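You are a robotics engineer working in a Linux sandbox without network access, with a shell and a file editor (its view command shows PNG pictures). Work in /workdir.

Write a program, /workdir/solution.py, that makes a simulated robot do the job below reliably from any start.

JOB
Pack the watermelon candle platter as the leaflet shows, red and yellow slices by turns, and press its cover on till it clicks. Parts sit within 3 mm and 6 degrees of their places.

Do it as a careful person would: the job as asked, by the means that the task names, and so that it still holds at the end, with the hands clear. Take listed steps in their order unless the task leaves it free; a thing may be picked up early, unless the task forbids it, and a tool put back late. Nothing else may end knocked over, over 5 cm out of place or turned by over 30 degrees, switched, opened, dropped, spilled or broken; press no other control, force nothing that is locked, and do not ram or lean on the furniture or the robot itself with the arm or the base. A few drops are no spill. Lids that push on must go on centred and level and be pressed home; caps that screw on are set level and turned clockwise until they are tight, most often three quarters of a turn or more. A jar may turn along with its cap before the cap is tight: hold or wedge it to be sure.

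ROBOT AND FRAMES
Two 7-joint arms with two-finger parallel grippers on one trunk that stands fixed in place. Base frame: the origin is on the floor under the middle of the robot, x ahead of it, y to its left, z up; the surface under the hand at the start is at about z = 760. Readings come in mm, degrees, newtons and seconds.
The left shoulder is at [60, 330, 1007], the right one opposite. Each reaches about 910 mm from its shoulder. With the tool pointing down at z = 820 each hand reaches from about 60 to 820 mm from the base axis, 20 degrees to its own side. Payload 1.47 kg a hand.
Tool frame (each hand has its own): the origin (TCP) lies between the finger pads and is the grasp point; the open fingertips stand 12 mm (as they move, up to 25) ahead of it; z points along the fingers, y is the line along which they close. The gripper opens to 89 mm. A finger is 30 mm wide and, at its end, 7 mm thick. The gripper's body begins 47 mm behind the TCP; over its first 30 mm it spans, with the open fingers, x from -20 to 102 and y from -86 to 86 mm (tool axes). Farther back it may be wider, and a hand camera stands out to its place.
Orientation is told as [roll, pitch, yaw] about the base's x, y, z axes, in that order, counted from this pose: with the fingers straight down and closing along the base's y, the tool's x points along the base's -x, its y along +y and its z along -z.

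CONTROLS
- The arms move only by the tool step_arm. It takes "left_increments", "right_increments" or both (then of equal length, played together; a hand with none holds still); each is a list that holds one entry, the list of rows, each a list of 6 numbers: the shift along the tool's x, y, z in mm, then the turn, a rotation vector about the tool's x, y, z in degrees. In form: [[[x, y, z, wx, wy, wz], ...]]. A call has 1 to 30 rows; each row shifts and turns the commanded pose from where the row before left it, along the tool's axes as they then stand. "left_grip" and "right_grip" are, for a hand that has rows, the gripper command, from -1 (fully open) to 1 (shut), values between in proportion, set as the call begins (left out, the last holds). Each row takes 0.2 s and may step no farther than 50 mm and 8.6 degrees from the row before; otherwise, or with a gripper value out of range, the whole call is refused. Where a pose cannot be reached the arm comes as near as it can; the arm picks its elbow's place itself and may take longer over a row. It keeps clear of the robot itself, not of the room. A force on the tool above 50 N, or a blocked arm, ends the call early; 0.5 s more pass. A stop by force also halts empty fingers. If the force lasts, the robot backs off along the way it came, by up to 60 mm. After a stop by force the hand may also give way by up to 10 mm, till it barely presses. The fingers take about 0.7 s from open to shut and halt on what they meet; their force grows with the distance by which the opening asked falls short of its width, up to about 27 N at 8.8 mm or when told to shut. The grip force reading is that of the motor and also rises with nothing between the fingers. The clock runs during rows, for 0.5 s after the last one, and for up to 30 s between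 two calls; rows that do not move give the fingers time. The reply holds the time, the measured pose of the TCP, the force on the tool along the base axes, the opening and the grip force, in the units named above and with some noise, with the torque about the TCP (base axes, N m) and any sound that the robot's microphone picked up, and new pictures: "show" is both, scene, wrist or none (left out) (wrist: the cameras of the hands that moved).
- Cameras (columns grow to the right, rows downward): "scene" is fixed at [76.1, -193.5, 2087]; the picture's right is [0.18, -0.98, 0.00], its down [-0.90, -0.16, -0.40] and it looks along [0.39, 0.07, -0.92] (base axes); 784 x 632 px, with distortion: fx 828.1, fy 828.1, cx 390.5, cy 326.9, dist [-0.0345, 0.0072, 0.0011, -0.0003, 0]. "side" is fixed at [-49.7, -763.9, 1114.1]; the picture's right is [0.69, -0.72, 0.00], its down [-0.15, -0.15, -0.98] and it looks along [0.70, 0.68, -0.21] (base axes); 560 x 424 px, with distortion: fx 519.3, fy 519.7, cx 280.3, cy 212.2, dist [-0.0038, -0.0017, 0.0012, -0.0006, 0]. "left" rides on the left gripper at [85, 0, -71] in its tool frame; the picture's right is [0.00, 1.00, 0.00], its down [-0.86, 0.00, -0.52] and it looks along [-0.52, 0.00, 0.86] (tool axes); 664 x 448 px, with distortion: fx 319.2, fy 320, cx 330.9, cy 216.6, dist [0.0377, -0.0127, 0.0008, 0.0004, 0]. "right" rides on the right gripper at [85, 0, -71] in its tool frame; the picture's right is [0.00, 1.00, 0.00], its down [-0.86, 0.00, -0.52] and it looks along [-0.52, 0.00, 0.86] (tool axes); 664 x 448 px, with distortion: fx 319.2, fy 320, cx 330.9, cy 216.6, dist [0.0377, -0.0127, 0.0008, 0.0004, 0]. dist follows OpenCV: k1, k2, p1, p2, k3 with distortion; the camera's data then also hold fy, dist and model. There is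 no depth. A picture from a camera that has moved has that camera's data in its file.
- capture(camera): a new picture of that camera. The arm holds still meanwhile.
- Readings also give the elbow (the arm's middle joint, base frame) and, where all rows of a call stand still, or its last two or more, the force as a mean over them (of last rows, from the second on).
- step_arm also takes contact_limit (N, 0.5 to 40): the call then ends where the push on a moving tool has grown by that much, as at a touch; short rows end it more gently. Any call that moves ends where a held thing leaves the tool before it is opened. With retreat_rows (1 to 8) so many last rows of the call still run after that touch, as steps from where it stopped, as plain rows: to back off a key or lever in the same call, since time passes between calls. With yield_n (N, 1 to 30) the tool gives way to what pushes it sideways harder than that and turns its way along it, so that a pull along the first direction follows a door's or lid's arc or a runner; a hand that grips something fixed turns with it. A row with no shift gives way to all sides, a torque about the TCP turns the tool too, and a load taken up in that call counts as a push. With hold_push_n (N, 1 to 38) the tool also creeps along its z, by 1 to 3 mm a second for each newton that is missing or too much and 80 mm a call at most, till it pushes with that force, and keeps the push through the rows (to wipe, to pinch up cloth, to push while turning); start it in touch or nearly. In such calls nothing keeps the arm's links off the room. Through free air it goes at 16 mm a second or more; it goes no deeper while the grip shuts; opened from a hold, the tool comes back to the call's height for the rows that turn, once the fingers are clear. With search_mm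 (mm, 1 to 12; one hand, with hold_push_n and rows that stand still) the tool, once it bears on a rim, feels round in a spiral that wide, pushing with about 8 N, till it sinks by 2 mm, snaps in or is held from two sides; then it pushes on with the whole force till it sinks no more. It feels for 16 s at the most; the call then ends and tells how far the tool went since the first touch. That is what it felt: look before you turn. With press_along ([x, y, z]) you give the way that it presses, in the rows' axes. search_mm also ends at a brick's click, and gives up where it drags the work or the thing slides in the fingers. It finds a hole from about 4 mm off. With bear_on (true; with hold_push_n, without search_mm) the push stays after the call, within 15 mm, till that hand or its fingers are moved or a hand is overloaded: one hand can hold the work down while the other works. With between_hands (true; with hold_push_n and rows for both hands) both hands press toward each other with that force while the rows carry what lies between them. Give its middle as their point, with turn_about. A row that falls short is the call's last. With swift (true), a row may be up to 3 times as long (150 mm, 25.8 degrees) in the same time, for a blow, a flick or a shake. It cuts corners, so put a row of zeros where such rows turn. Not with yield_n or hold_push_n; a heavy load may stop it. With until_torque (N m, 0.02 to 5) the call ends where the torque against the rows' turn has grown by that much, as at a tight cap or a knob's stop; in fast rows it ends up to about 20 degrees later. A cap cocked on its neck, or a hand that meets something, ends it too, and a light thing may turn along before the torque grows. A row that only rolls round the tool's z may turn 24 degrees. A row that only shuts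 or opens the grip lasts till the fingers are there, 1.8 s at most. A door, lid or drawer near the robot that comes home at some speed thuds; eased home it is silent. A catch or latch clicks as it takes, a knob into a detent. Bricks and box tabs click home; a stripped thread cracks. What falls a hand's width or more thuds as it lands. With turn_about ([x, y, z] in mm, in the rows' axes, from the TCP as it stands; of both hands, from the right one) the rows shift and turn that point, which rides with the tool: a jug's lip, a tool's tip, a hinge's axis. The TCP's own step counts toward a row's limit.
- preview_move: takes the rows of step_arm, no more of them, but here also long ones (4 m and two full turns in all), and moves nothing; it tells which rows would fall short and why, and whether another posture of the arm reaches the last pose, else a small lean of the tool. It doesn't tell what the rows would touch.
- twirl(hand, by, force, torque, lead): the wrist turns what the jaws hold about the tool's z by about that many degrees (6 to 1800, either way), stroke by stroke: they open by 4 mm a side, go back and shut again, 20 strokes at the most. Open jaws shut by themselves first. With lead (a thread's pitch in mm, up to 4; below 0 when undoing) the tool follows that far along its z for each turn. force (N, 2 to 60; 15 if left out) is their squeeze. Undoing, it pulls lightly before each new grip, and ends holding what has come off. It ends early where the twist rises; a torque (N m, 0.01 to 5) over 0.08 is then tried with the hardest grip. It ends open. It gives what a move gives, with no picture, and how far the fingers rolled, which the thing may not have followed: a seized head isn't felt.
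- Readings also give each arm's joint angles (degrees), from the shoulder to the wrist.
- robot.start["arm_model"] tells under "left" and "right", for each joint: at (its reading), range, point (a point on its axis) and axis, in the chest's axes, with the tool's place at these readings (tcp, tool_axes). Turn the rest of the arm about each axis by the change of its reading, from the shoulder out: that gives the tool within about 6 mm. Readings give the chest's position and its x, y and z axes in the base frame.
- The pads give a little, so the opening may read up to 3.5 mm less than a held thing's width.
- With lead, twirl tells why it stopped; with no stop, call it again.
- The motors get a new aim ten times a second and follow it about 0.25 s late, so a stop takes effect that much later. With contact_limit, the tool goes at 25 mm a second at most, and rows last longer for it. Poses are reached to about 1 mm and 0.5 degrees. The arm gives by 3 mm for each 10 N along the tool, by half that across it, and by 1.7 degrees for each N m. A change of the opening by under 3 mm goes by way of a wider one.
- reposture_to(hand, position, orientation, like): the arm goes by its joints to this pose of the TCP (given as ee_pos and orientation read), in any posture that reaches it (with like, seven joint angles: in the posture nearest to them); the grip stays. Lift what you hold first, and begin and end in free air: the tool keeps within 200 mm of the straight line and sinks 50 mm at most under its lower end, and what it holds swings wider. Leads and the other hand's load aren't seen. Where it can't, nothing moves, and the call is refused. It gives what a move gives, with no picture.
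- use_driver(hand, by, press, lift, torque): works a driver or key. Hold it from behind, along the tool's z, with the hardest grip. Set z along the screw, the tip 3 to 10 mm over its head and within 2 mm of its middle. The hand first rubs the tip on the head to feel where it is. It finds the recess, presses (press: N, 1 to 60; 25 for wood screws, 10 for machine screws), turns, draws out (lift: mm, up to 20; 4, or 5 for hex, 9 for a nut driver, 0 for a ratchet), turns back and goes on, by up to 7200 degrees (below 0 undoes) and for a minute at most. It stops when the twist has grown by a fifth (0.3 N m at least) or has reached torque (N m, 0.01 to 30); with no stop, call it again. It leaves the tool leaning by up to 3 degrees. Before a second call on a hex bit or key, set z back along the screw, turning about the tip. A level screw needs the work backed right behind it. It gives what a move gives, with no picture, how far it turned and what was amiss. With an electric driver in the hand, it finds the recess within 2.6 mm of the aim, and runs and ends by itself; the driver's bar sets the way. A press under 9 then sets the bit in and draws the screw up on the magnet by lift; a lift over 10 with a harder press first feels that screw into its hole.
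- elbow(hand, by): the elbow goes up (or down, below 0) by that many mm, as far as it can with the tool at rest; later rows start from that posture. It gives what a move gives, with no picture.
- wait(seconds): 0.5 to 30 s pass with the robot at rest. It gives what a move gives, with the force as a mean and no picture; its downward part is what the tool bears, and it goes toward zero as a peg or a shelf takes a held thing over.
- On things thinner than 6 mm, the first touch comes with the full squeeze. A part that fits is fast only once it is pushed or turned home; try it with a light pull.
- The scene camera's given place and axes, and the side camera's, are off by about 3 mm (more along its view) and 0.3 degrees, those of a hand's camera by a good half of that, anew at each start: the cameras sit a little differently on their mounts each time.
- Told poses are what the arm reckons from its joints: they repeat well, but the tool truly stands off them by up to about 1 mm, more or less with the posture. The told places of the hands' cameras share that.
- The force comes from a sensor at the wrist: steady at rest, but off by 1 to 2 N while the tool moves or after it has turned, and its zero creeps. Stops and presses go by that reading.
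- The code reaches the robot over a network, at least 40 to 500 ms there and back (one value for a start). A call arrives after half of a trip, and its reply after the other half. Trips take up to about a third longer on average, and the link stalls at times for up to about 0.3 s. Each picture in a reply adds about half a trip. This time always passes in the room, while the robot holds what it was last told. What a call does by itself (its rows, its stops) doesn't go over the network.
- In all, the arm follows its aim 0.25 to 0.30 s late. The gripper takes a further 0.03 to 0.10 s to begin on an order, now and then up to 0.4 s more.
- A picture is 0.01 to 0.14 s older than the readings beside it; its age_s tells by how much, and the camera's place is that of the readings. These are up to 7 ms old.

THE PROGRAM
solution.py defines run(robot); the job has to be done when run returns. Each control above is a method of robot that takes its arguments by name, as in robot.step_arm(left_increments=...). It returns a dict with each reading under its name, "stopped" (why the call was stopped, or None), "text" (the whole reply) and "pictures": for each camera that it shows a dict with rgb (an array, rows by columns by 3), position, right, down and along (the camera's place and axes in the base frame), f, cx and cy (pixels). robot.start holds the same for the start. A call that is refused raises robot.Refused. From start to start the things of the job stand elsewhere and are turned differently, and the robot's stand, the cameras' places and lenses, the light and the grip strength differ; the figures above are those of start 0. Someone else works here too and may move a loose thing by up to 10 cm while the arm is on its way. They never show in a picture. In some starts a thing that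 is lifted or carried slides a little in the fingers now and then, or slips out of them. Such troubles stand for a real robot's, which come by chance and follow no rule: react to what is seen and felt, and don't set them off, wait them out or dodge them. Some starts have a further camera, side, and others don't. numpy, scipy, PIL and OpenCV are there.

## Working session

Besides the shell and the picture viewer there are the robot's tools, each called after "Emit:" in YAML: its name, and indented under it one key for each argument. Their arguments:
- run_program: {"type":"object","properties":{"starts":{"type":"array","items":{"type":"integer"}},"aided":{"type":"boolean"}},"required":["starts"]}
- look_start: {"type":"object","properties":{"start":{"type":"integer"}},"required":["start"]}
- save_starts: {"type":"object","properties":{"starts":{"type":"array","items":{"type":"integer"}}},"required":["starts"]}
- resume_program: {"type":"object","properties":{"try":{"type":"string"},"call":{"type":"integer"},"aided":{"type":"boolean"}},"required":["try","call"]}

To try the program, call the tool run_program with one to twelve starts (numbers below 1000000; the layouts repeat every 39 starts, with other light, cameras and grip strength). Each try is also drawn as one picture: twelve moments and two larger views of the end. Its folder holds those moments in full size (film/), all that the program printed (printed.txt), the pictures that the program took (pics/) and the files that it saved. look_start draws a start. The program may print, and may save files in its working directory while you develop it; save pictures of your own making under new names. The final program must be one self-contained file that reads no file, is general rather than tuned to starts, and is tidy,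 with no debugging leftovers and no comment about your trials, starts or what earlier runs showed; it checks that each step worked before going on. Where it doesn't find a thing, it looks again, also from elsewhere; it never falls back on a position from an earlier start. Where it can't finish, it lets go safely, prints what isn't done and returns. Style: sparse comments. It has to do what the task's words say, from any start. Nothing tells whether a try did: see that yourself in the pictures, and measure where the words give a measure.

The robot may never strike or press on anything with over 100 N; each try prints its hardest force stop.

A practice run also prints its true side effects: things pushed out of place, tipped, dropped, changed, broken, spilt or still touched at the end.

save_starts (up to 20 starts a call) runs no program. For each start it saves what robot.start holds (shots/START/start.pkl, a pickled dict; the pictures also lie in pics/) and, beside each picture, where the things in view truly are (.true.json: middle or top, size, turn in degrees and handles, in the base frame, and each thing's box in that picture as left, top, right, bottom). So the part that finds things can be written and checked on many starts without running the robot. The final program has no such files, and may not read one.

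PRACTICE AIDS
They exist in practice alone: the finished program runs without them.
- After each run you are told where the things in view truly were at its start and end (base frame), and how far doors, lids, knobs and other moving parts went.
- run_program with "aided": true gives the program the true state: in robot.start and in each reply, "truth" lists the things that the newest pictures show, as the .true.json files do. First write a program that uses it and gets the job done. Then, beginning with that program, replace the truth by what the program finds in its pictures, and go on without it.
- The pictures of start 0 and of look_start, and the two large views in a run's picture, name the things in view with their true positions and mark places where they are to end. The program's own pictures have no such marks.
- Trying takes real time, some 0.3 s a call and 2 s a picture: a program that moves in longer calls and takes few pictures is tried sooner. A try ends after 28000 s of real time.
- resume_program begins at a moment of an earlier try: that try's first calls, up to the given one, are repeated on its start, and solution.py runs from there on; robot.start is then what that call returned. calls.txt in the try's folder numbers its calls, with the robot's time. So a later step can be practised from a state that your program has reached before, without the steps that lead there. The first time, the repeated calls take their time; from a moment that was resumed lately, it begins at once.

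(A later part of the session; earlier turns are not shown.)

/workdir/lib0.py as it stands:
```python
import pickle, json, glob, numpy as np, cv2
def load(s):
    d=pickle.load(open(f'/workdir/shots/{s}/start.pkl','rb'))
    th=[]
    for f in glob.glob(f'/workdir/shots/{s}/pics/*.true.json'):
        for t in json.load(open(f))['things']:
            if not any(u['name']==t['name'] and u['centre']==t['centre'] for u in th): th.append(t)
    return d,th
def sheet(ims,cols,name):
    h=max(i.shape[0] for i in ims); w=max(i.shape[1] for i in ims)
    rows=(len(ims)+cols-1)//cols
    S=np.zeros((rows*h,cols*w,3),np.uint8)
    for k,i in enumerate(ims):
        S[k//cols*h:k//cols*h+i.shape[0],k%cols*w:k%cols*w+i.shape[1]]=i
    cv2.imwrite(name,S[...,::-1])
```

View /workdir/runs/006_start21/film.png

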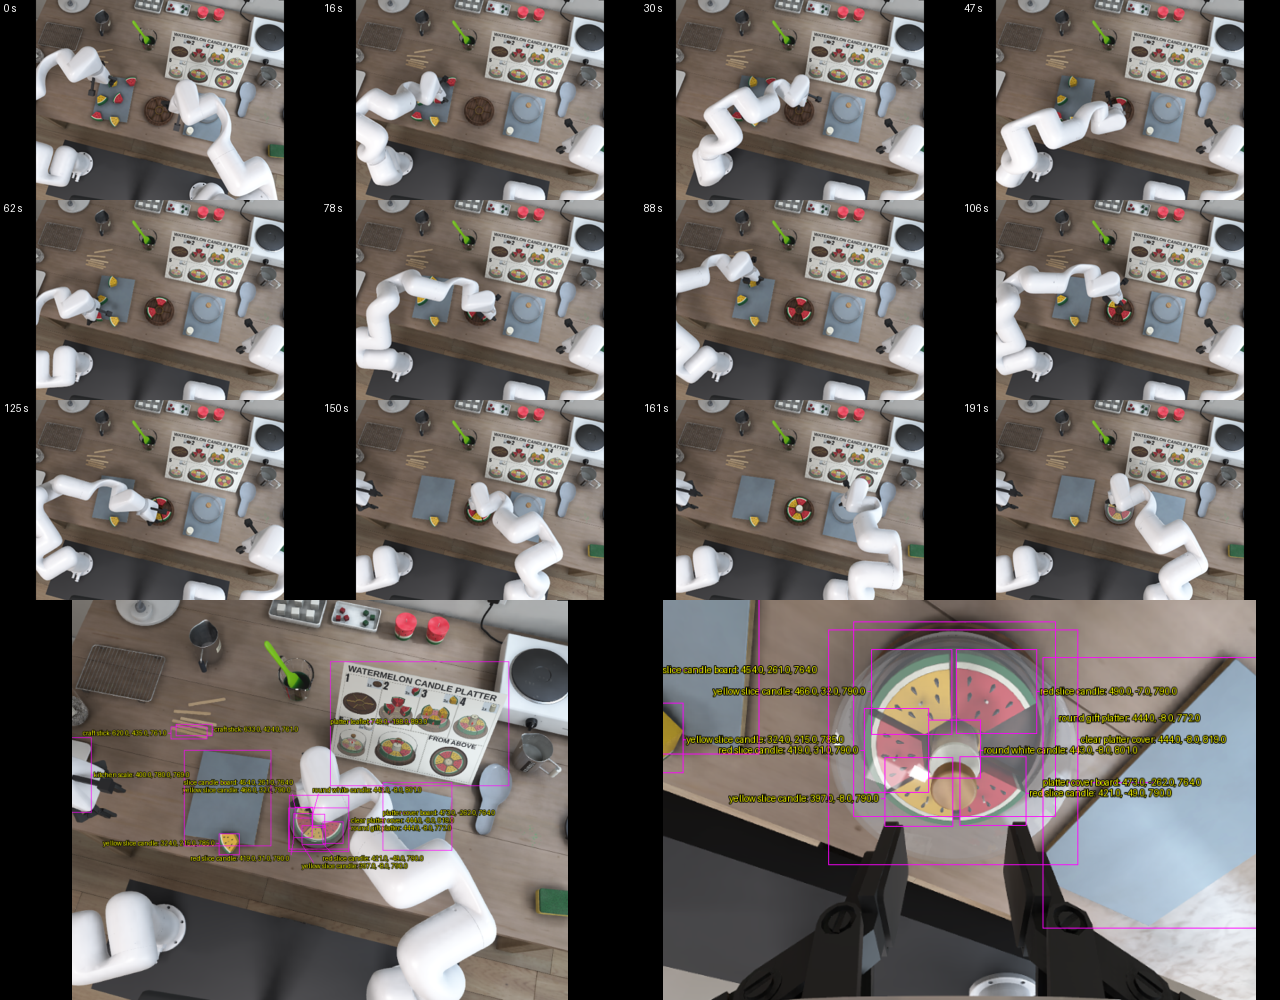

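```bash
cd /workdir && export OMP_NUM_THREADS=1 OPENBLAS_NUM_THREADS=1 && python3 -c "
import pickle,numpy as np
from lib0 import *
L=pickle.load(open('runs/006_start21/caps.pkl','rb'))
print([(i,t,c) for i,(t,c,r) in enumerate(L)])
ims=[r['pictures'][c]['rgb'] for t,c,r in L if t=='hover']
sheet(ims,3,'v/hov.png')
print(L[1][2].keys(), L[1][2]['pictures']['left'].keys())
"; head -c 2500 runs/006_start21/log.txt; ls old
```

```text
[(0, '', 'scene'), (1, 'grip', 'left'), (2, 'lift', 'left'), (3, 'hover', 'left'), (4, 'down', 'left'), (5, 'after', 'left'), (6, '', 'scene'), (7, 'grip', 'left'), (8, 'lift', 'left'), (9, 'hover', 'left'), (10, 'down', 'left'), (11, 'after', 'left'), (12, '', 'scene'), (13, 'grip', 'left'), (14, 'lift', 'left'), (15, 'hover', 'left'), (16, 'down', 'left'), (17, 'after', 'left'), (18, '', 'scene'), (19, 'grip', 'left'), (20, 'lift', 'left'), (21, 'hover', 'left'), (22, 'down', 'left'), (23, 'after', 'left'), (24, '', 'scene'), (25, 'grip', 'left'), (26, 'lift', 'left'), (27, 'hover', 'left'), (28, 'down', 'left'), (29, 'after', 'left'), (30, '', 'scene'), (31, 'lift', 'right'), (32, 'hover', 'right'), (33, 'after', 'right'), (34, '', 'scene'), (35, 'lift', 'right'), (36, 'hover', 'right'), (37, 'down', 'right'), (38, '', 'side'), (39, '', 'side'), (40, 'after', 'right')]
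dict_keys(['stopped', 'text', 'taken', 'truth', 'pictures']) dict_keys(['position', 'right', 'down', 'along', 'f', 'cx', 'cy', 'fy', 'dist', 'model', 'age_s', 'rgb'])
right [ 300. -450. 1050.] err [ 0.  -0.2  0.6] [0.1, 0.1, -150.0] F [-0.7, 1.0, -2.0] w 88.9 0.1 q [1.5, -45.2, -18.9, 138.2, -13.4, 85.4, -41.0] 4.6
left [ 400.  300. 1000.] err [-0.1  0.8  0.1] [-0.1, 0.0, 90.4] F [-2.3, 0.7, 2.9] w 88.9 0.0 q [58.7, -38.3, -43.0, 135.3, -25.9, 76.1, -60.5] 7.7
left [ 400.  300. 1000.] err [ 0.1  0.2 -0.8] [0.0, 0.0, 159.9] F [-3.4, 1.0, 3.8] w 88.9 0.1 q [43.6, -31.7, -32.1, 136.1, -17.0, 72.4, 0.8] 10.2
PICK {'name': 'red slice candle', 'centre': [450.0, 231.0, 785.0], 'size': [44.0, 64.0, 32.0], 'yaw': 72.0, 'tilt': 0, 'foot_top_z': [769.0, 801.0]}
left [450. 231. 880.] err [-0.2  0.8 -0.1] [-0.2, 0.0, 162.1] F [-3.3, 0.5, 4.2] w 88.9 0.1 q [49.9, -7.1, -35.3, 138.7, -5.9, 47.2, 0.9] 12.0
left [450. 231. 840.] err [-0.3  1.  -0.6] [-0.2, 0.1, 162.0] F [-3.9, 0.7, 4.1] w 60.1 0.0 q [49.9, -1.2, -35.7, 141.5, -1.4, 39.4, -2.7] 13.4
left [450.  231.  808.8] err [ 0.4  0.2 -0.3] [-0.2, 0.1, 162.0] F [0.1, -0.3, 0.1] w 60.1 0.0 q [49.4, 4.4, -34.8, 142.5, 4.2, 33.8, -6.7] 15.5
left [449.6 230.8 809.1] err [-0.5  0.2 -0.6] [-0.2, 0.1, 162.0] F [0.3, -0.4, 0.2] w 60.1 0.1 q [49.5, 4.2, -34.8, 142.7, 3.9, 33.8, -6.5] 16.4
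left [450.5 230.8 809.4] err [-0.1  0.2 -0.8] [-0.2, 0.1, 162.0] F [0.4, -0.3, 0.0] w 60.1 0.0 q [49.4, 4.3, -34.8, 142.5, 4.1, 33.8, -6.7] 17.4
left [450.5 230.8 809.4] err [ 0.   0.1 -0.7] [-0.2, 0.2, 162.0] F [0.4, -0.3, 0.3] w 44.1 25.3 q [49.4, 4.3, -34.8, 142.5, 4.1, 33.8, -6.7] 18.7
left [450. 231. 865.] err [-0.1  0.1 -1.2] [-0.2, 0.1, 162.0] F [0.1, -0.3, -1.1] w 44.1 25.6 q [48.8, -4.8, -34.4, 139.9, -4.2, 44.0, -0.5] 20.3
left [488.7  -7.7 865. ] err [ 0.1  0.2 -0.7] [0.1, -0.1, 91.2] F [1.5, -0.6, -1.7] w 44.1 25.2 q [56.8, 22.1, -20.7, 107.2, 9.7, 52.5, -57.2] 23.1
left [488.7  -7.7 849.8] err [ 0.  -0.2 -0.1] [0.1, 0.1, 91.2] F [1.3, 0.0, -1.2] w 44.1 25.2 q [56.4, 23.3, -20.1, 108.1, 10.3, 50.3, -57.5] 24.0
left [488.7  -7.5 849.9] err [-0.3 -0.  -0.6] [0.1, 0.0, 91.3] F [1.6, -0.3, -1.8] w 44.1 25.4 q [56.4, 23.3, -20.1, 108.1, 10.3, 50.4, -57.5] 24.9
left [489.   -7.7 850.4] err [-0.6  0.2 -1.1] [0.1, 0.0, 91.3] F [1.4, -0.3, -1.8] w 44.1 25.1 q [56.4, 23.3, -20.1, 108.1, 10.3, 50.4, -57.5] 25.8
left [489.   -7.7 809.4] err [0.1 0.5 4.5] [0.1, 0.0, 91.3] F [-0.8, 0.4, 0.7] w 44.1 25.4 q [55.1, 26.8, -18.6, 109.4, 11.7, 45.7, -58.5] 29.7
    ["stopped in row 14 (left hand): the force on the tool changed by as much as was asked; the commanded pose now lies on the row's line, as far along as thc1.py
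e21r.npy
f1.py
kin0.py
m1.py
m2.py
r1.py
```

View /workdir/v/hov.png

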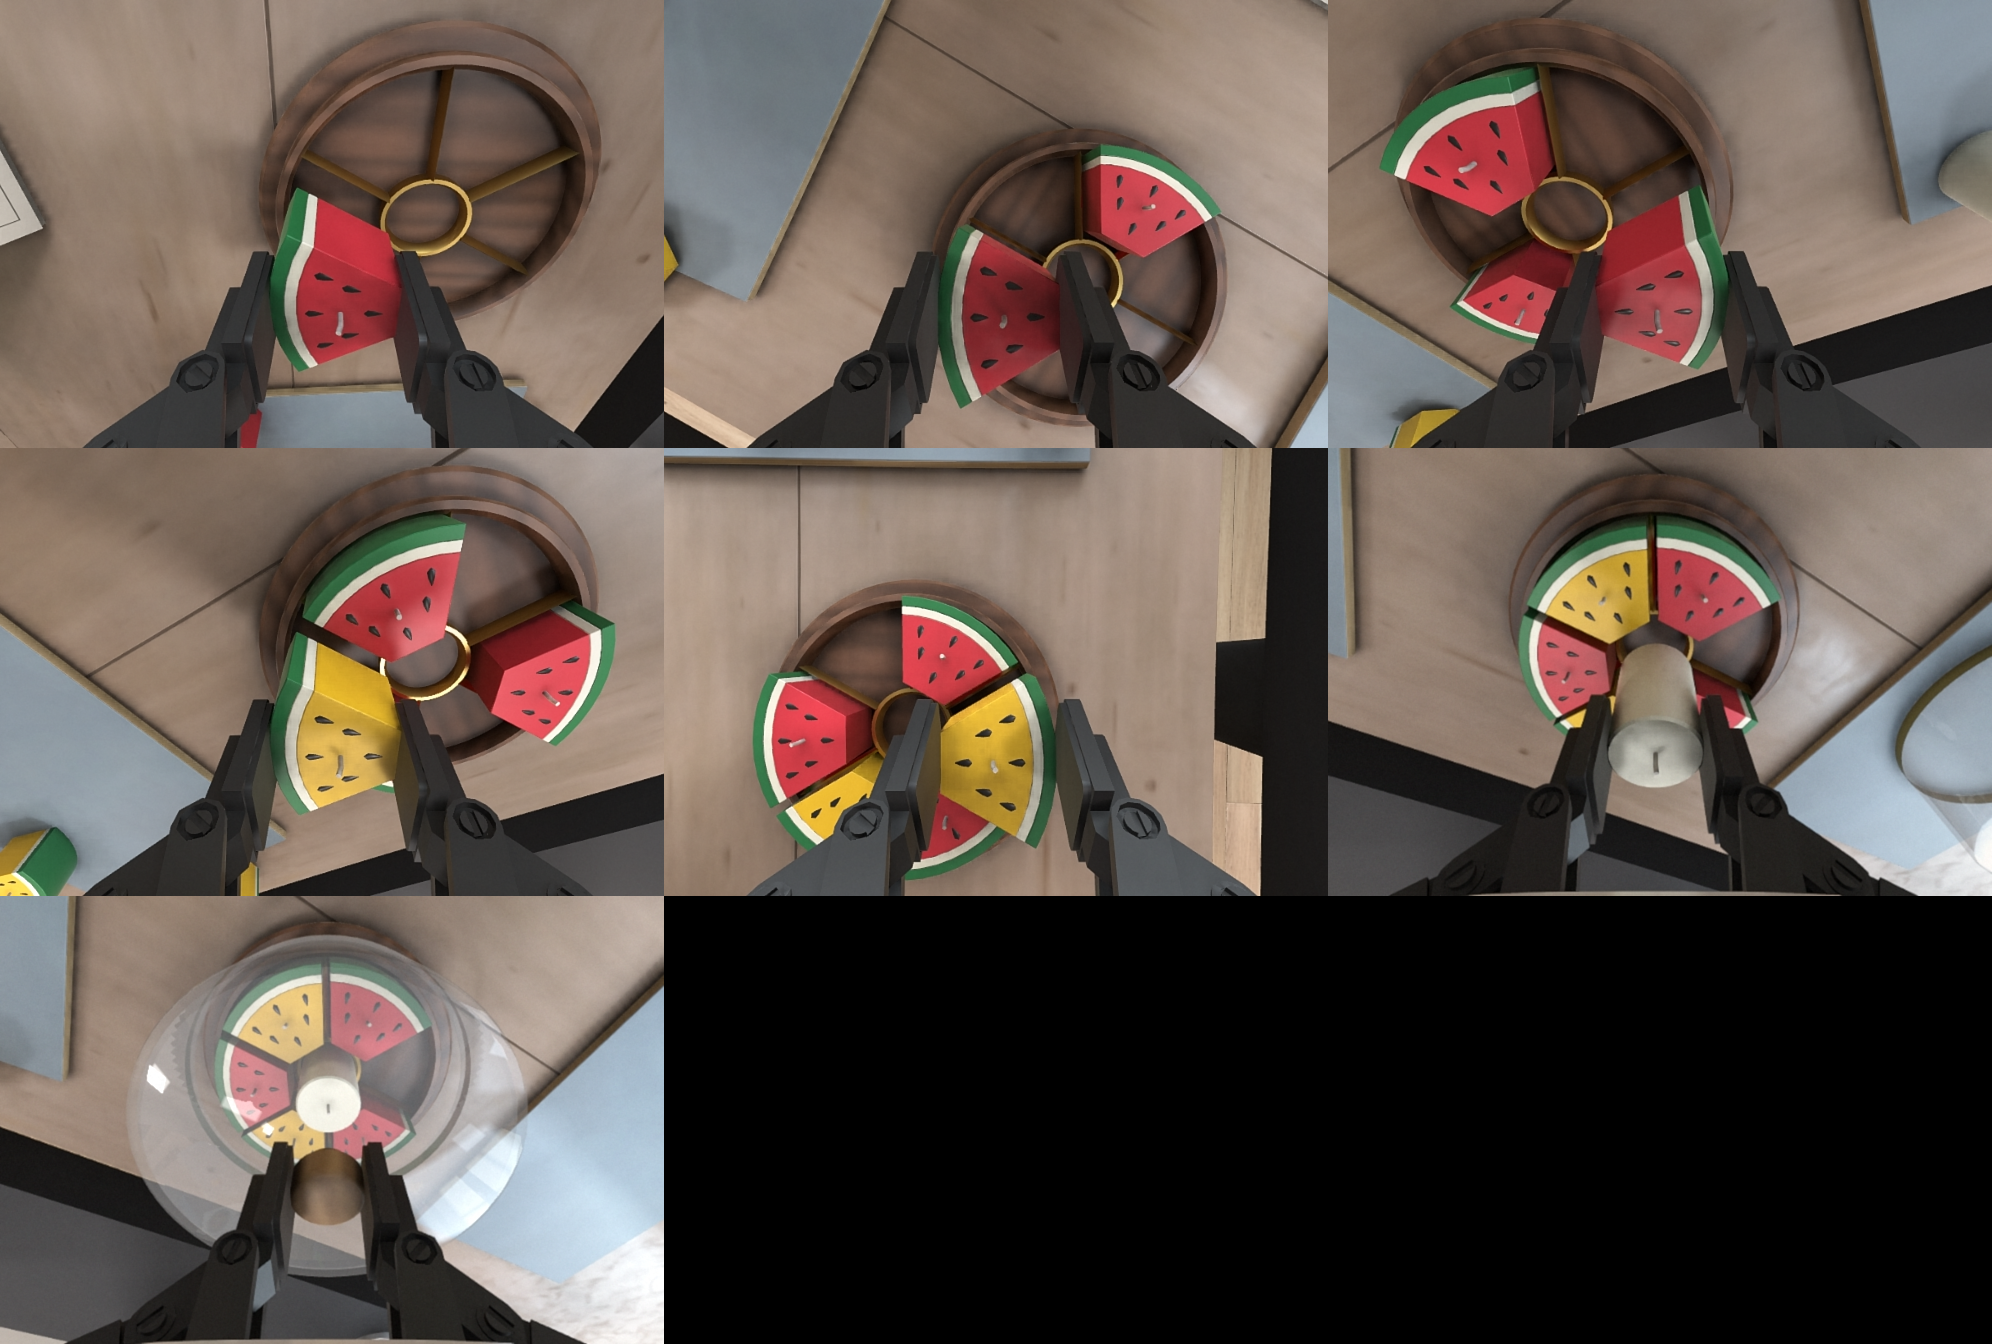

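```bash
cd /workdir && grep -n -E "END|stopped|heard" runs/006_start21/log.txt | cut -c1-700; tail -28 runs/006_start21/log.txt | cut -c1-260; cat old/kin0.py; cat old/r1.py
```

```text
17:    ["stopped in row 14 (left hand): the force on the tool changed by as much as was asked; the commanded pose now lies on the row's line, as far along as the tool got"]
18:END z 2.1000000000000227
35:    ["stopped in row 14 (left hand): the force on the tool changed by as much as was asked; the commanded pose now lies on the row's line, as far along as the tool got"]
36:END z 1.488595389930424
53:    ["stopped in row 14 (left hand): the force on the tool changed by as much as was asked; the commanded pose now lies on the row's line, as far along as the tool got"]
54:END z 1.8000000000000682
71:    ["stopped in row 14 (left hand): the force on the tool changed by as much as was asked; the commanded pose now lies on the row's line, as far along as the tool got"]
72:END z 2.2000000000000455
89:    ["stopped in row 14 (left hand): the force on the tool changed by as much as was asked; the commanded pose now lies on the row's line, as far along as the tool got"]
90:END z 2.7885953899303786
104:    ["stopped in row 14 (right hand): the force on the tool changed by as much as was asked; the commanded pose now lies on the row's line, as far along as the tool got"]
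116:    ['heard: snap', "stopped in row 20 (right hand): the force on the tool changed by as much as was asked; the commanded pose now lies on the row's line, as far along as the tool got"]
right [ 513. -262.  920.] err [-0.9 -0.2 -0.4] [0.1, -0.1, -149.7] F [-0.3, 0.1, -0.2] w 49.5 0.1 q [5.2, 0.7, 3.4, 124.2, -0.2, 55.0, -21.6] 154.3
right [ 513.  -262.   864.2] err [ 0.  -0.5  0.6] [0.2, -0.1, -149.8] F [0.1, -0.1, 0.2] w 49.5 0.0 q [5.2, 5.7, 3.4, 128.2, -0.8, 46.1, -21.0] 157.4
right [ 513.  -262.   864.2] err [-0.3 -0.3  0.5] [0.2, -0.1, -149.8] F [-1.8, 0.0, 3.2] w 27.7 28.0 q [5.2, 5.7, 3.4, 128.3, -0.8, 46.1, -21.0] 158.9
right [ 513. -262.  940.] err [-0.7 -1.   0. ] [0.2, -0.1, -149.8] F [0.1, 0.0, -1.4] w 27.7 28.1 q [5.1, -0.6, 3.4, 122.3, -0.2, 58.4, -21.6] 162.1
right [442.   -8.5 940. ] err [ 0.5 -0.3 -0.2] [0.3, -0.2, -149.8] F [0.1, -0.2, -1.4] w 27.7 27.9 q [21.8, 7.6, 19.2, 112.8, -3.2, 60.2, 12.2] 164.9
right [442.   -8.5 905. ] err [ 0.2 -0.5 -0.2] [0.2, -0.1, -149.8] F [0.5, 0.0, -1.2] w 27.7 27.5 q [21.9, 9.9, 19.0, 116.0, -4.2, 54.8, 12.9] 166.0
right [441.8  -8.  905.2] err [ 0.6 -1.  -0.3] [0.2, -0.1, -149.8] F [0.1, 0.0, -1.2] w 27.7 28.6 q [21.9, 9.9, 19.0, 116.0, -4.2, 54.8, 12.9] 166.9
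right [441.4  -7.5 905.3] err [ 0.8 -0.5  0.3] [0.2, -0.1, -149.8] F [0.1, -0.3, -1.2] w 27.7 28.2 q [22.0, 10.0, 19.1, 115.8, -4.2, 54.9, 13.0] 167.8
right [441.4  -7.5 864.3] err [-0.1 -0.8  5.5] [0.3, -0.2, -149.8] F [-2.1, 0.3, -3.4] w 27.7 28.3 q [22.4, 13.0, 18.7, 118.4, -5.7, 49.6, 14.2] 172.9
    ['heard: snap', "stopped in row 20 (right hand): the force on the tool changed by as much as was asked; the commanded pose now lies on the row's line, as far along as the tool got"]
right [441.3  -8.3 868.3] err [ 0.4 -0.2  1.5] [0.3, -0.1, -149.8] F [-1.5, -0.6, -1.4] w 27.7 27.8 q [22.4, 13.1, 18.7, 118.3, -5.8, 49.6, 14.2] 174.3
right [441.3  -8.3 866.8] err [ 0.4 -0.2  3. ] [0.3, -0.1, -149.8] F [-2.4, -1.8, 3.2] w 27.7 27.8 q [22.4, 13.1, 18.7, 118.4, -5.8, 49.6, 14.2] 175.2
right [441.3  -8.3 865.3] err [ 0.4 -0.2  4.5] [0.3, -0.1, -149.8] F [-3.1, -2.4, 5.2] w 27.7 27.7 q [22.4, 13.0, 18.7, 118.4, -5.8, 49.5, 14.2] 176.2
right [441.7  -8.5 868.3] err [0.  0.  1.5] [0.3, -0.1, -149.8] F [-4.5, -3.7, 8.8] w 27.7 27.2 q [22.4, 13.1, 18.7, 118.4, -5.8, 49.5, 14.2] 177.1
right [441.7  -8.5 866.8] err [0.  0.1 3. ] [0.3, 0.0, -149.8] F [-5.6, -4.3, 10.8] w 27.7 27.6 q [22.4, 13.0, 18.7, 118.4, -5.8, 49.5, 14.2] 177.9
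right [441.7  -8.5 865.3] err [0.  0.1 4.5] [0.3, 0.0, -149.8] F [-7.3, -5.8, 15.1] w 27.7 28.0 q [22.4, 13.1, 18.7, 118.4, -5.8, 49.4, 14.2] 178.8
right [441.7  -8.4 868.3] err [0.1 0.  1.5] [0.3, 0.0, -149.8] F [-7.8, -6.3, 16.6] w 27.7 28.3 q [22.4, 13.1, 18.7, 118.4, -5.8, 49.4, 14.2] 179.8
right [441.7  -8.4 866.8] err [0.1 0.  3. ] [0.3, 0.1, -149.8] F [-9.4, -7.9, 20.6] w 27.7 28.1 q [22.4, 13.1, 18.7, 118.4, -5.8, 49.4, 14.2] 180.6
right [441.7  -8.4 865.3] err [0.1 0.1 4.5] [0.3, 0.1, -149.9] F [-10.1, -8.5, 22.6] w 27.7 27.6 q [22.4, 13.1, 18.6, 118.4, -5.9, 49.3, 14.3] 181.6
right [441.8  -8.3 868.3] err [0.  0.  1.5] [0.3, 0.1, -149.9] F [-11.9, -9.8, 26.1] w 27.7 28.5 q [22.4, 13.1, 18.6, 118.4, -5.9, 49.3, 14.4] 182.5
right [441.8  -8.3 866.8] err [0.  0.1 3. ] [0.4, 0.2, -149.9] F [-12.8, -10.1, 27.6] w 27.7 28.1 q [22.4, 13.1, 18.6, 118.4, -6.0, 49.2, 14.4] 183.4
right [441.8  -8.3 865.3] err [0.1 0.1 4.4] [0.5, 0.2, -149.9] F [-14.2, -11.3, 31.7] w 27.7 28.2 q [22.5, 13.1, 18.6, 118.5, -6.1, 49.2, 14.6] 184.3
right [441.9  -8.2 868.2] err [0.4 0.6 0.9] [0.5, 0.3, -149.9] F [-13.8, -11.8, 31.7] w 27.7 27.7 q [22.5, 13.1, 18.6, 118.5, -6.2, 49.0, 14.6] 185.2
right [441.9  -8.2 866.7] err [0.7 0.8 1.9] [0.3, 0.3, -149.8] F [-14.6, -10.9, 33.7] w 27.7 28.1 q [22.4, 13.3, 18.6, 118.5, -6.1, 48.9, 14.4] 186.1
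[{'name': 'round gift platter', 'centre': [443.0, -8.0, 772.0], 'size': [170.0, 170.0, 24.0], 'yaw': -178.0, 'tilt': 0, 'foot_top_z': [760.0, 784.0]}, {'name': 'round white candle', 'centre': [443.0, -8.0, 801.0], 'size': [36.0, 36.0, 54.0], 'yaw': -128.0, 'ti
right [442.6  -7.4 868.6] err [ 0.1 -0.1 -0.1] [0.4, 0.2, -149.9] F [-13.7, -11.4, 31.6] w 27.7 28.2 q [22.5, 13.3, 18.6, 118.3, -6.1, 49.0, 14.5] 187.3
right [442.6  -7.4 868.6] err [ 0.1 -0.2 -0.1] [0.4, 0.1, -149.9] F [-0.1, 0.2, -0.1] w 44.5 0.0 q [22.5, 13.2, 18.6, 118.4, -6.1, 49.2, 14.5] 189.7
right [442.   -8.5 950. ] err [  0.6  -0.3 -17.6] [0.4, 0.2, -149.8] F [0.2, -0.1, -0.3] w 44.5 0.1 q [21.8, 7.9, 19.2, 113.8, -3.5, 58.7, 12.5] 190.8
from lib0 import *
from base0 import *
from scipy.optimize import least_squares
d,_=load(0)
def fk(m,q):
    R=np.eye(3);t=np.zeros(3)
    for a,p,qq,q0 in zip(m['axis'],m['point'],q,m['at']):
        a=np.array(a);a/=np.linalg.norm(a);p=np.array(p)
        Rj=Rot.from_rotvec(a*np.radians(qq-q0)).as_matrix()
        t=t+R@(p-Rj@p);R=R@Rj
    return R@np.array(m['tcp'])+t+np.array(d['chest position']),R@np.array(m['tool_axes']).T
if __name__=='__main__':
  for h,q in (('right',[-55.4, 4.6, 56.5, 128.6, -5.3, 48.9, -175.5]),('right',[23.2, 65.9, -29.8, 23.8, 32.2, 116.4, -167.0]),('left',[57.5, 1.1, -31.3, 143.8, -38.8, 16.2, -117.8]),('left',[0]*7),('right',[0]*7)):
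    p,R=fk(d['arm_model'][h],q);print(p.round(1),Rot.from_matrix(R@R0).as_euler('xyz',degrees=True).round(1))
  m=d['arm_model']['left'];P=np.array(m['point'])
  print(np.linalg.norm(P[3]-P[0]),np.linalg.norm(P[4]-P[3]),np.array(m['tool_axes'])@(P[4]-m['tcp']))
from vis0 import *
from base0 import RR
import itertools
S={'l':np.array([60,330,1007.]),'r':np.array([60,-330,1007.])}
def reach(h,p,R):
    z=R[:,2];F=p-247*z;d=S[h]-F;u=d-z*(d@z);u/=np.linalg.norm(u);W=F+76*u
    return np.linalg.norm(W-S[h]),np.degrees(np.arctan2(-u@R[:,1],-u@R[:,0]))
for h,p,o in (('r',[625.7,-122.8,916.6],[0,23.8,0]),('r',[652.6,-302.8,960.9],[0,21.6,0]),('l',[628.2,133.6,863.4],[0,26.8,0])):print(reach(h,np.array(p),RR(o)))
def ok(h,p,R,m):
    d,s=reach(h,p,R);return d<m and abs(s)<165
for name,TH,m in (('flat',(0,),636),('tilt',(0,28,38),636),('tilt+lean',(0,28,38),652)):
  tot=0;bad=[];nt=0
  for s in range(39):
    _,th=load(s);P=[t for t in th if 'gift' in t['name']][0]
    sl=[t for t in th if t['name']=='red slice candle']+[t for t in th if t['name']=='yellow slice candle']
    G=[(h,f,t) for h in 'lr' for f in (90,-90) for t in TH]
    A=np.array([[ok(h,np.r_[x['centre'][:2],860],RR([0,t,x['yaw']+f]),m) for h,f,t in G] for x in sl])
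    B=np.array([[ok(h,np.r_[np.array(P['centre'][:2])+46.5*np.array([np.cos(np.radians(a)),np.sin(np.radians(a))]),855],RR([0,t,a+f]),m) for h,f,t in G] for a in P['yaw']+60*np.arange(6)])
    c=np.array([1 if t else 0 for h,f,t in G]);C=np.where(A[:,None]&B[None],c,100).min(2)
    best=min(sum(C[i,k] for i,k in enumerate(a+b)) for o in (0,1) for a in itertools.permutations((o,o+2,o+4)) for b in itertools.permutations((1-o,3-o,5-o)))
    tot+=best//100;nt+=best%100
    if not A.any(1).all() or not B.any(1).all():bad.append((s,int((~A.any(1)).sum()),int((~B.any(1)).sum())))
  print(name,'staged',tot,'tilted',nt,'unreachable',bad)
ims=[load(s)[0]['pictures'][h]['rgb'] for s in range(40) for h in ('left','right')]
z=lambda im:cv2.resize((255*(im[255:448,70:270]/255)**.6).astype(np.uint8),None,fx=4,fy=4,interpolation=cv2.INTER_CUBIC)
a=z(ims[1]);b=z(np.median(ims,0))
for im in (a,b):
  for x in range(80,270,20):cv2.line(im,((x-70)*4+2,0),((x-70)*4+2,999),(0,255,255));cv2.putText(im,str(x),((x-70)*4+4,12),0,.4,(0,0,255))
  for x in range(260,448,20):cv2.line(im,(0,(x-255)*4+2),(999,(x-255)*4+2),(0,255,255));cv2.putText(im,str(x),(0,(x-255)*4),0,.4,(0,0,255))
sheet([a,b],2,'v/a.png')
for s in (0,1,2):
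  d=load(s)[0]
  for h in ('left','right'):
    c=Cam(d['pictures'][h]);R=RR(d[h+'_orientation']);print(R.T@(c.p0-d[h+'_ee_pos']),(R.T@c.R0).T.round(4).tolist())
for X in ([15,-44.45,12.3],[-15,-44.45,12.3],[15,-51.45,12.3],[-15,-44.45,-25],[15,-44.45,-25]):print(X,c.proj(R@X+d[h+'_ee_pos']))
```

```bash
cd /workdir && export OMP_NUM_THREADS=1 OPENBLAS_NUM_THREADS=1 && cat > t3.py <<'E'
from lib0 import *
np.set_printoptions(precision=1,suppress=True,linewidth=170)
d,th=load(0)
m=d['arm_model']['left']
for k in m: print(k,np.array(m[k]).round(2).tolist())
P=np.array(m['point']);print(np.linalg.norm(np.diff(P,axis=0),axis=1))
print([t for t in th if 'leaflet' in t['name']])
names={}
for s in range(39):
    d,th=load(s)
    g=lambda n:[t for t in th if n in t['name']]
    p=np.array(g('gift')[0]['centre']);L=g('leaflet')[0];c=np.array(g('clear')[0]['centre'])
    job=[t for t in th if t['name'] in('red slice candle','yellow slice candle','round white candle','clear platter cover','round gift platter')]
    oth=[t for t in th if t not in job and 'board' not in t['name'] and 'leaflet' not in t['name'] and 'stick' not in t['name'] and 'centre' in t]
    D=sorted((round(np.hypot(*(np.array(t['centre'])-j['centre'])[:2])-max(t['size'][:2])/2),t['name'],t['foot_top_z'][1],j['name'][:9]) for t in oth for j in job)
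    print(s,p[:2],'leaf',np.array(L['centre'])[:2]-p[:2],L['yaw'],'cov',c[:2]-p[:2],D[:1])
E
python3 t3.py
```

```text
at [51.79, -9.93, -22.93, 118.79, -4.06, 70.42, -149.53]
range [[-175.0, 175.0], [-116.0, 118.0], [-175.0, 175.0], [-3.0, 181.0], [-175.0, 175.0], [-95.0, 178.0], [-175.0, 175.0]]
point [[60.0, 330.0, 0.0], [60.0, 330.0, 0.0], [28.7, 369.7, 288.6], [74.3, 344.9, 296.9], [377.3, 172.5, 255.0], [377.3, 172.5, 255.0], [442.7, 133.9, 158.0]]
axis [[0.0, 0.0, -1.0], [0.79, 0.62, 0.0], [0.11, -0.14, -0.98], [0.49, 0.87, -0.07], [-0.81, 0.48, 0.34], [0.51, 0.86, -0.0], [0.0, 0.0, 1.0]]Traceback (most recent call last):
  File "/workdir/t3.py", line 5, in <module>
    for k in m: print(k,np.array(m[k]).round(2).tolist())
                        ~~~~~~~~~~~~~~~~~~~~^^^
numpy._core._exceptions._UFuncOutputCastingError: Cannot cast ufunc 'multiply' output from dtype('float64') to dtype('bool') with casting rule 'same_kind'
```

```bash
cd /workdir && export OMP_NUM_THREADS=1 OPENBLAS_NUM_THREADS=1 && sed -i 's/^for k in m: .*/print({k:v for k,v in m.items() if k not in ("at","range","point","axis")})/' t3.py && python3 t3.py
```

```text
{'slides': [False, False, False, False, False, False, False], 'tcp': [442.7, 133.8, 8.2], 'tool_axes': [[-1.0, 0.0012, 0.0002], [0.0012, 1.0, -0.0004], [-0.0002, -0.0004, -1.0]]}
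[  0.  293.   52.6 351.1   0.  123.2]
[]Traceback (most recent call last):
  File "/workdir/t3.py", line 12, in <module>
    p=np.array(g('gift')[0]['centre']);L=g('leaflet')[0];c=np.array(g('clear')[0]['centre'])
                                         ~~~~~~~~~~~~^^^
IndexError: list index out of range
```

```bash
cd /workdir && export OMP_NUM_THREADS=1 OPENBLAS_NUM_THREADS=1 && sed -i "s/L=g('leaflet')\[0\]/L=(g('leaflet')+[dict(centre=p,yaw=0,size=0)])[0]/; s/L\['yaw'\],/L['yaw'],L['size'] if s<6 else '',/" t3.py && python3 t3.py | tail -39
```

```text
{'slides': [False, False, False, False, False, False, False], 'tcp': [442.7, 133.8, 8.2], 'tool_axes': [[-1.0, 0.0012, 0.0002], [0.0012, 1.0, -0.0004], [-0.0002, -0.0004, -1.0]]}
[  0.  293.   52.6 351.1   0.  123.2]
[]
0 [ 644. -106.] leaf [0. 0.] 0 0 cov [  12. -237.] []
1 [462. -99.] leaf [0. 0.] 0 0 cov [  48. -215.] []
2 [538. -35.] leaf [ 314. -154.] -90.0 [420.0, 193.0, 265.0] cov [  15. -231.] []
3 [658.  30.] leaf [0. 0.] 0 0 cov [ -12. -251.] []
4 [691. -82.] leaf [0. 0.] 0 0 cov [ -33. -227.] []
5 [554.  91.] leaf [ 299. -188.] -90.0 [420.0, 193.0, 265.0] cov [   4. -276.] []
6 [ 697. -131.] leaf [0. 0.] 0  cov [ -14. -241.] []
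7 [ 514. -133.] leaf [ 321. -152.] -91.0  cov [  21. -257.] []Traceback (most recent call last):
  File "/workdir/t3.py", line 15, in <module>
    D=sorted((round(np.hypot(*(np.array(t['centre'])-j['centre'])[:2])-max(t['size'][:2])/2),t['name'],t['foot_top_z'][1],j['name'][:9]) for t in oth for j in job)
  File "/workdir/t3.py", line 15, in <genexpr>
    D=sorted((round(np.hypot(*(np.array(t['centre'])-j['centre'])[:2])-max(t['size'][:2])/2),t['name'],t['foot_top_z'][1],j['name'][:9]) for t in oth for j in job)
                                                                           ~^^^^^^^^
KeyError: 'size'
```

```bash
cd /workdir && export OMP_NUM_THREADS=1 OPENBLAS_NUM_THREADS=1 && sed -i "s/and 'centre' in t\]/and 'centre' in t and 'size' in t]/" t3.py && python3 t3.py | tail -39 | cut -c1-150; python3 -c "
from lib0 import *
sheet([cv2.resize(load(s)[0]['pictures']['scene']['rgb'],None,fx=.62,fy=.62,interpolation=cv2.INTER_AREA) for s in (0,1,4,6,16,37,30,38,9,12,25,33)],4,'v/a.png')"
```

```text
0 [ 644. -106.] leaf [0. 0.] 0 0 cov [  12. -237.] []
1 [462. -99.] leaf [0. 0.] 0 0 cov [  48. -215.] []
2 [538. -35.] leaf [ 314. -154.] -90.0 [420.0, 193.0, 265.0] cov [  15. -231.] []
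3 [658.  30.] leaf [0. 0.] 0 0 cov [ -12. -251.] []
4 [691. -82.] leaf [0. 0.] 0 0 cov [ -33. -227.] []
5 [554.  91.] leaf [ 299. -188.] -90.0 [420.0, 193.0, 265.0] cov [   4. -276.] []
6 [ 697. -131.] leaf [0. 0.] 0  cov [ -14. -241.] []
7 [ 514. -133.] leaf [ 321. -152.] -91.0  cov [  21. -257.] []
8 [595. -38.] leaf [0. 0.] 0  cov [   7. -235.] [(299, 'kitchen scale', 778.0, 'red slice')]
9 [ 580. -143.] leaf [0. 0.] 0  cov [  -2. -221.] []
10 [ 530. -140.] leaf [0. 0.] 0  cov [   5. -238.] []
11 [ 621. -104.] leaf [0. 0.] 0  cov [  19. -251.] []
12 [560.  63.] leaf [ 308. -159.] -92.0  cov [  34. -240.] []
13 [ 538. -123.] leaf [0. 0.] 0  cov [ -14. -239.] []
14 [639.  52.] leaf [0. 0.] 0  cov [  13. -287.] []
15 [557. -34.] leaf [0. 0.] 0  cov [ -11. -226.] []
16 [557.  12.] leaf [ 253. -162.] -90.0  cov [   5. -213.] []
17 [649. -31.] leaf [0. 0.] 0  cov [ -14. -217.] []
18 [598.  -9.] leaf [0. 0.] 0  cov [ -22. -223.] []
19 [506. -93.] leaf [ 323. -154.] -89.0  cov [  47. -241.] []
20 [564. -65.] leaf [0. 0.] 0  cov [  32. -250.] []
21 [442.  -8.] leaf [0. 0.] 0  cov [  71. -254.] []
22 [536. -99.] leaf [0. 0.] 0  cov [  25. -258.] []
23 [638. -89.] leaf [0. 0.] 0  cov [ -10. -239.] []
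24 [655.  63.] leaf [0. 0.] 0  cov [ -14. -215.] []
25 [634. -19.] leaf [0. 0.] 0  cov [  18. -224.] []
26 [496.  11.] leaf [ 312. -146.] -89.0  cov [  43. -252.] []
27 [642.  42.] leaf [0. 0.] 0  cov [ -20. -280.] []
28 [ 595. -135.] leaf [0. 0.] 0  cov [  -2. -224.] []
29 [661.  17.] leaf [0. 0.] 0  cov [ -26. -257.] []
30 [702. -72.] leaf [0. 0.] 0  cov [ -44. -243.] []
31 [558. -40.] leaf [0. 0.] 0  cov [  -9. -217.] []
32 [655.  84.] leaf [0. 0.] 0  cov [ -27. -220.] []
33 [602. -99.] leaf [0. 0.] 0  cov [   8. -198.] []
34 [535.  67.] leaf [ 295. -154.] -87.0  cov [  13. -203.] []
35 [557. -47.] leaf [0. 0.] 0  cov [  -8. -246.] []
36 [583. -42.] leaf [0. 0.] 0  cov [  21. -245.] []
37 [608. -87.] leaf [0. 0.] 0  cov [  49. -226.] []
38 [682.  64.] leaf [0. 0.] 0  cov [   2. -217.] []
```

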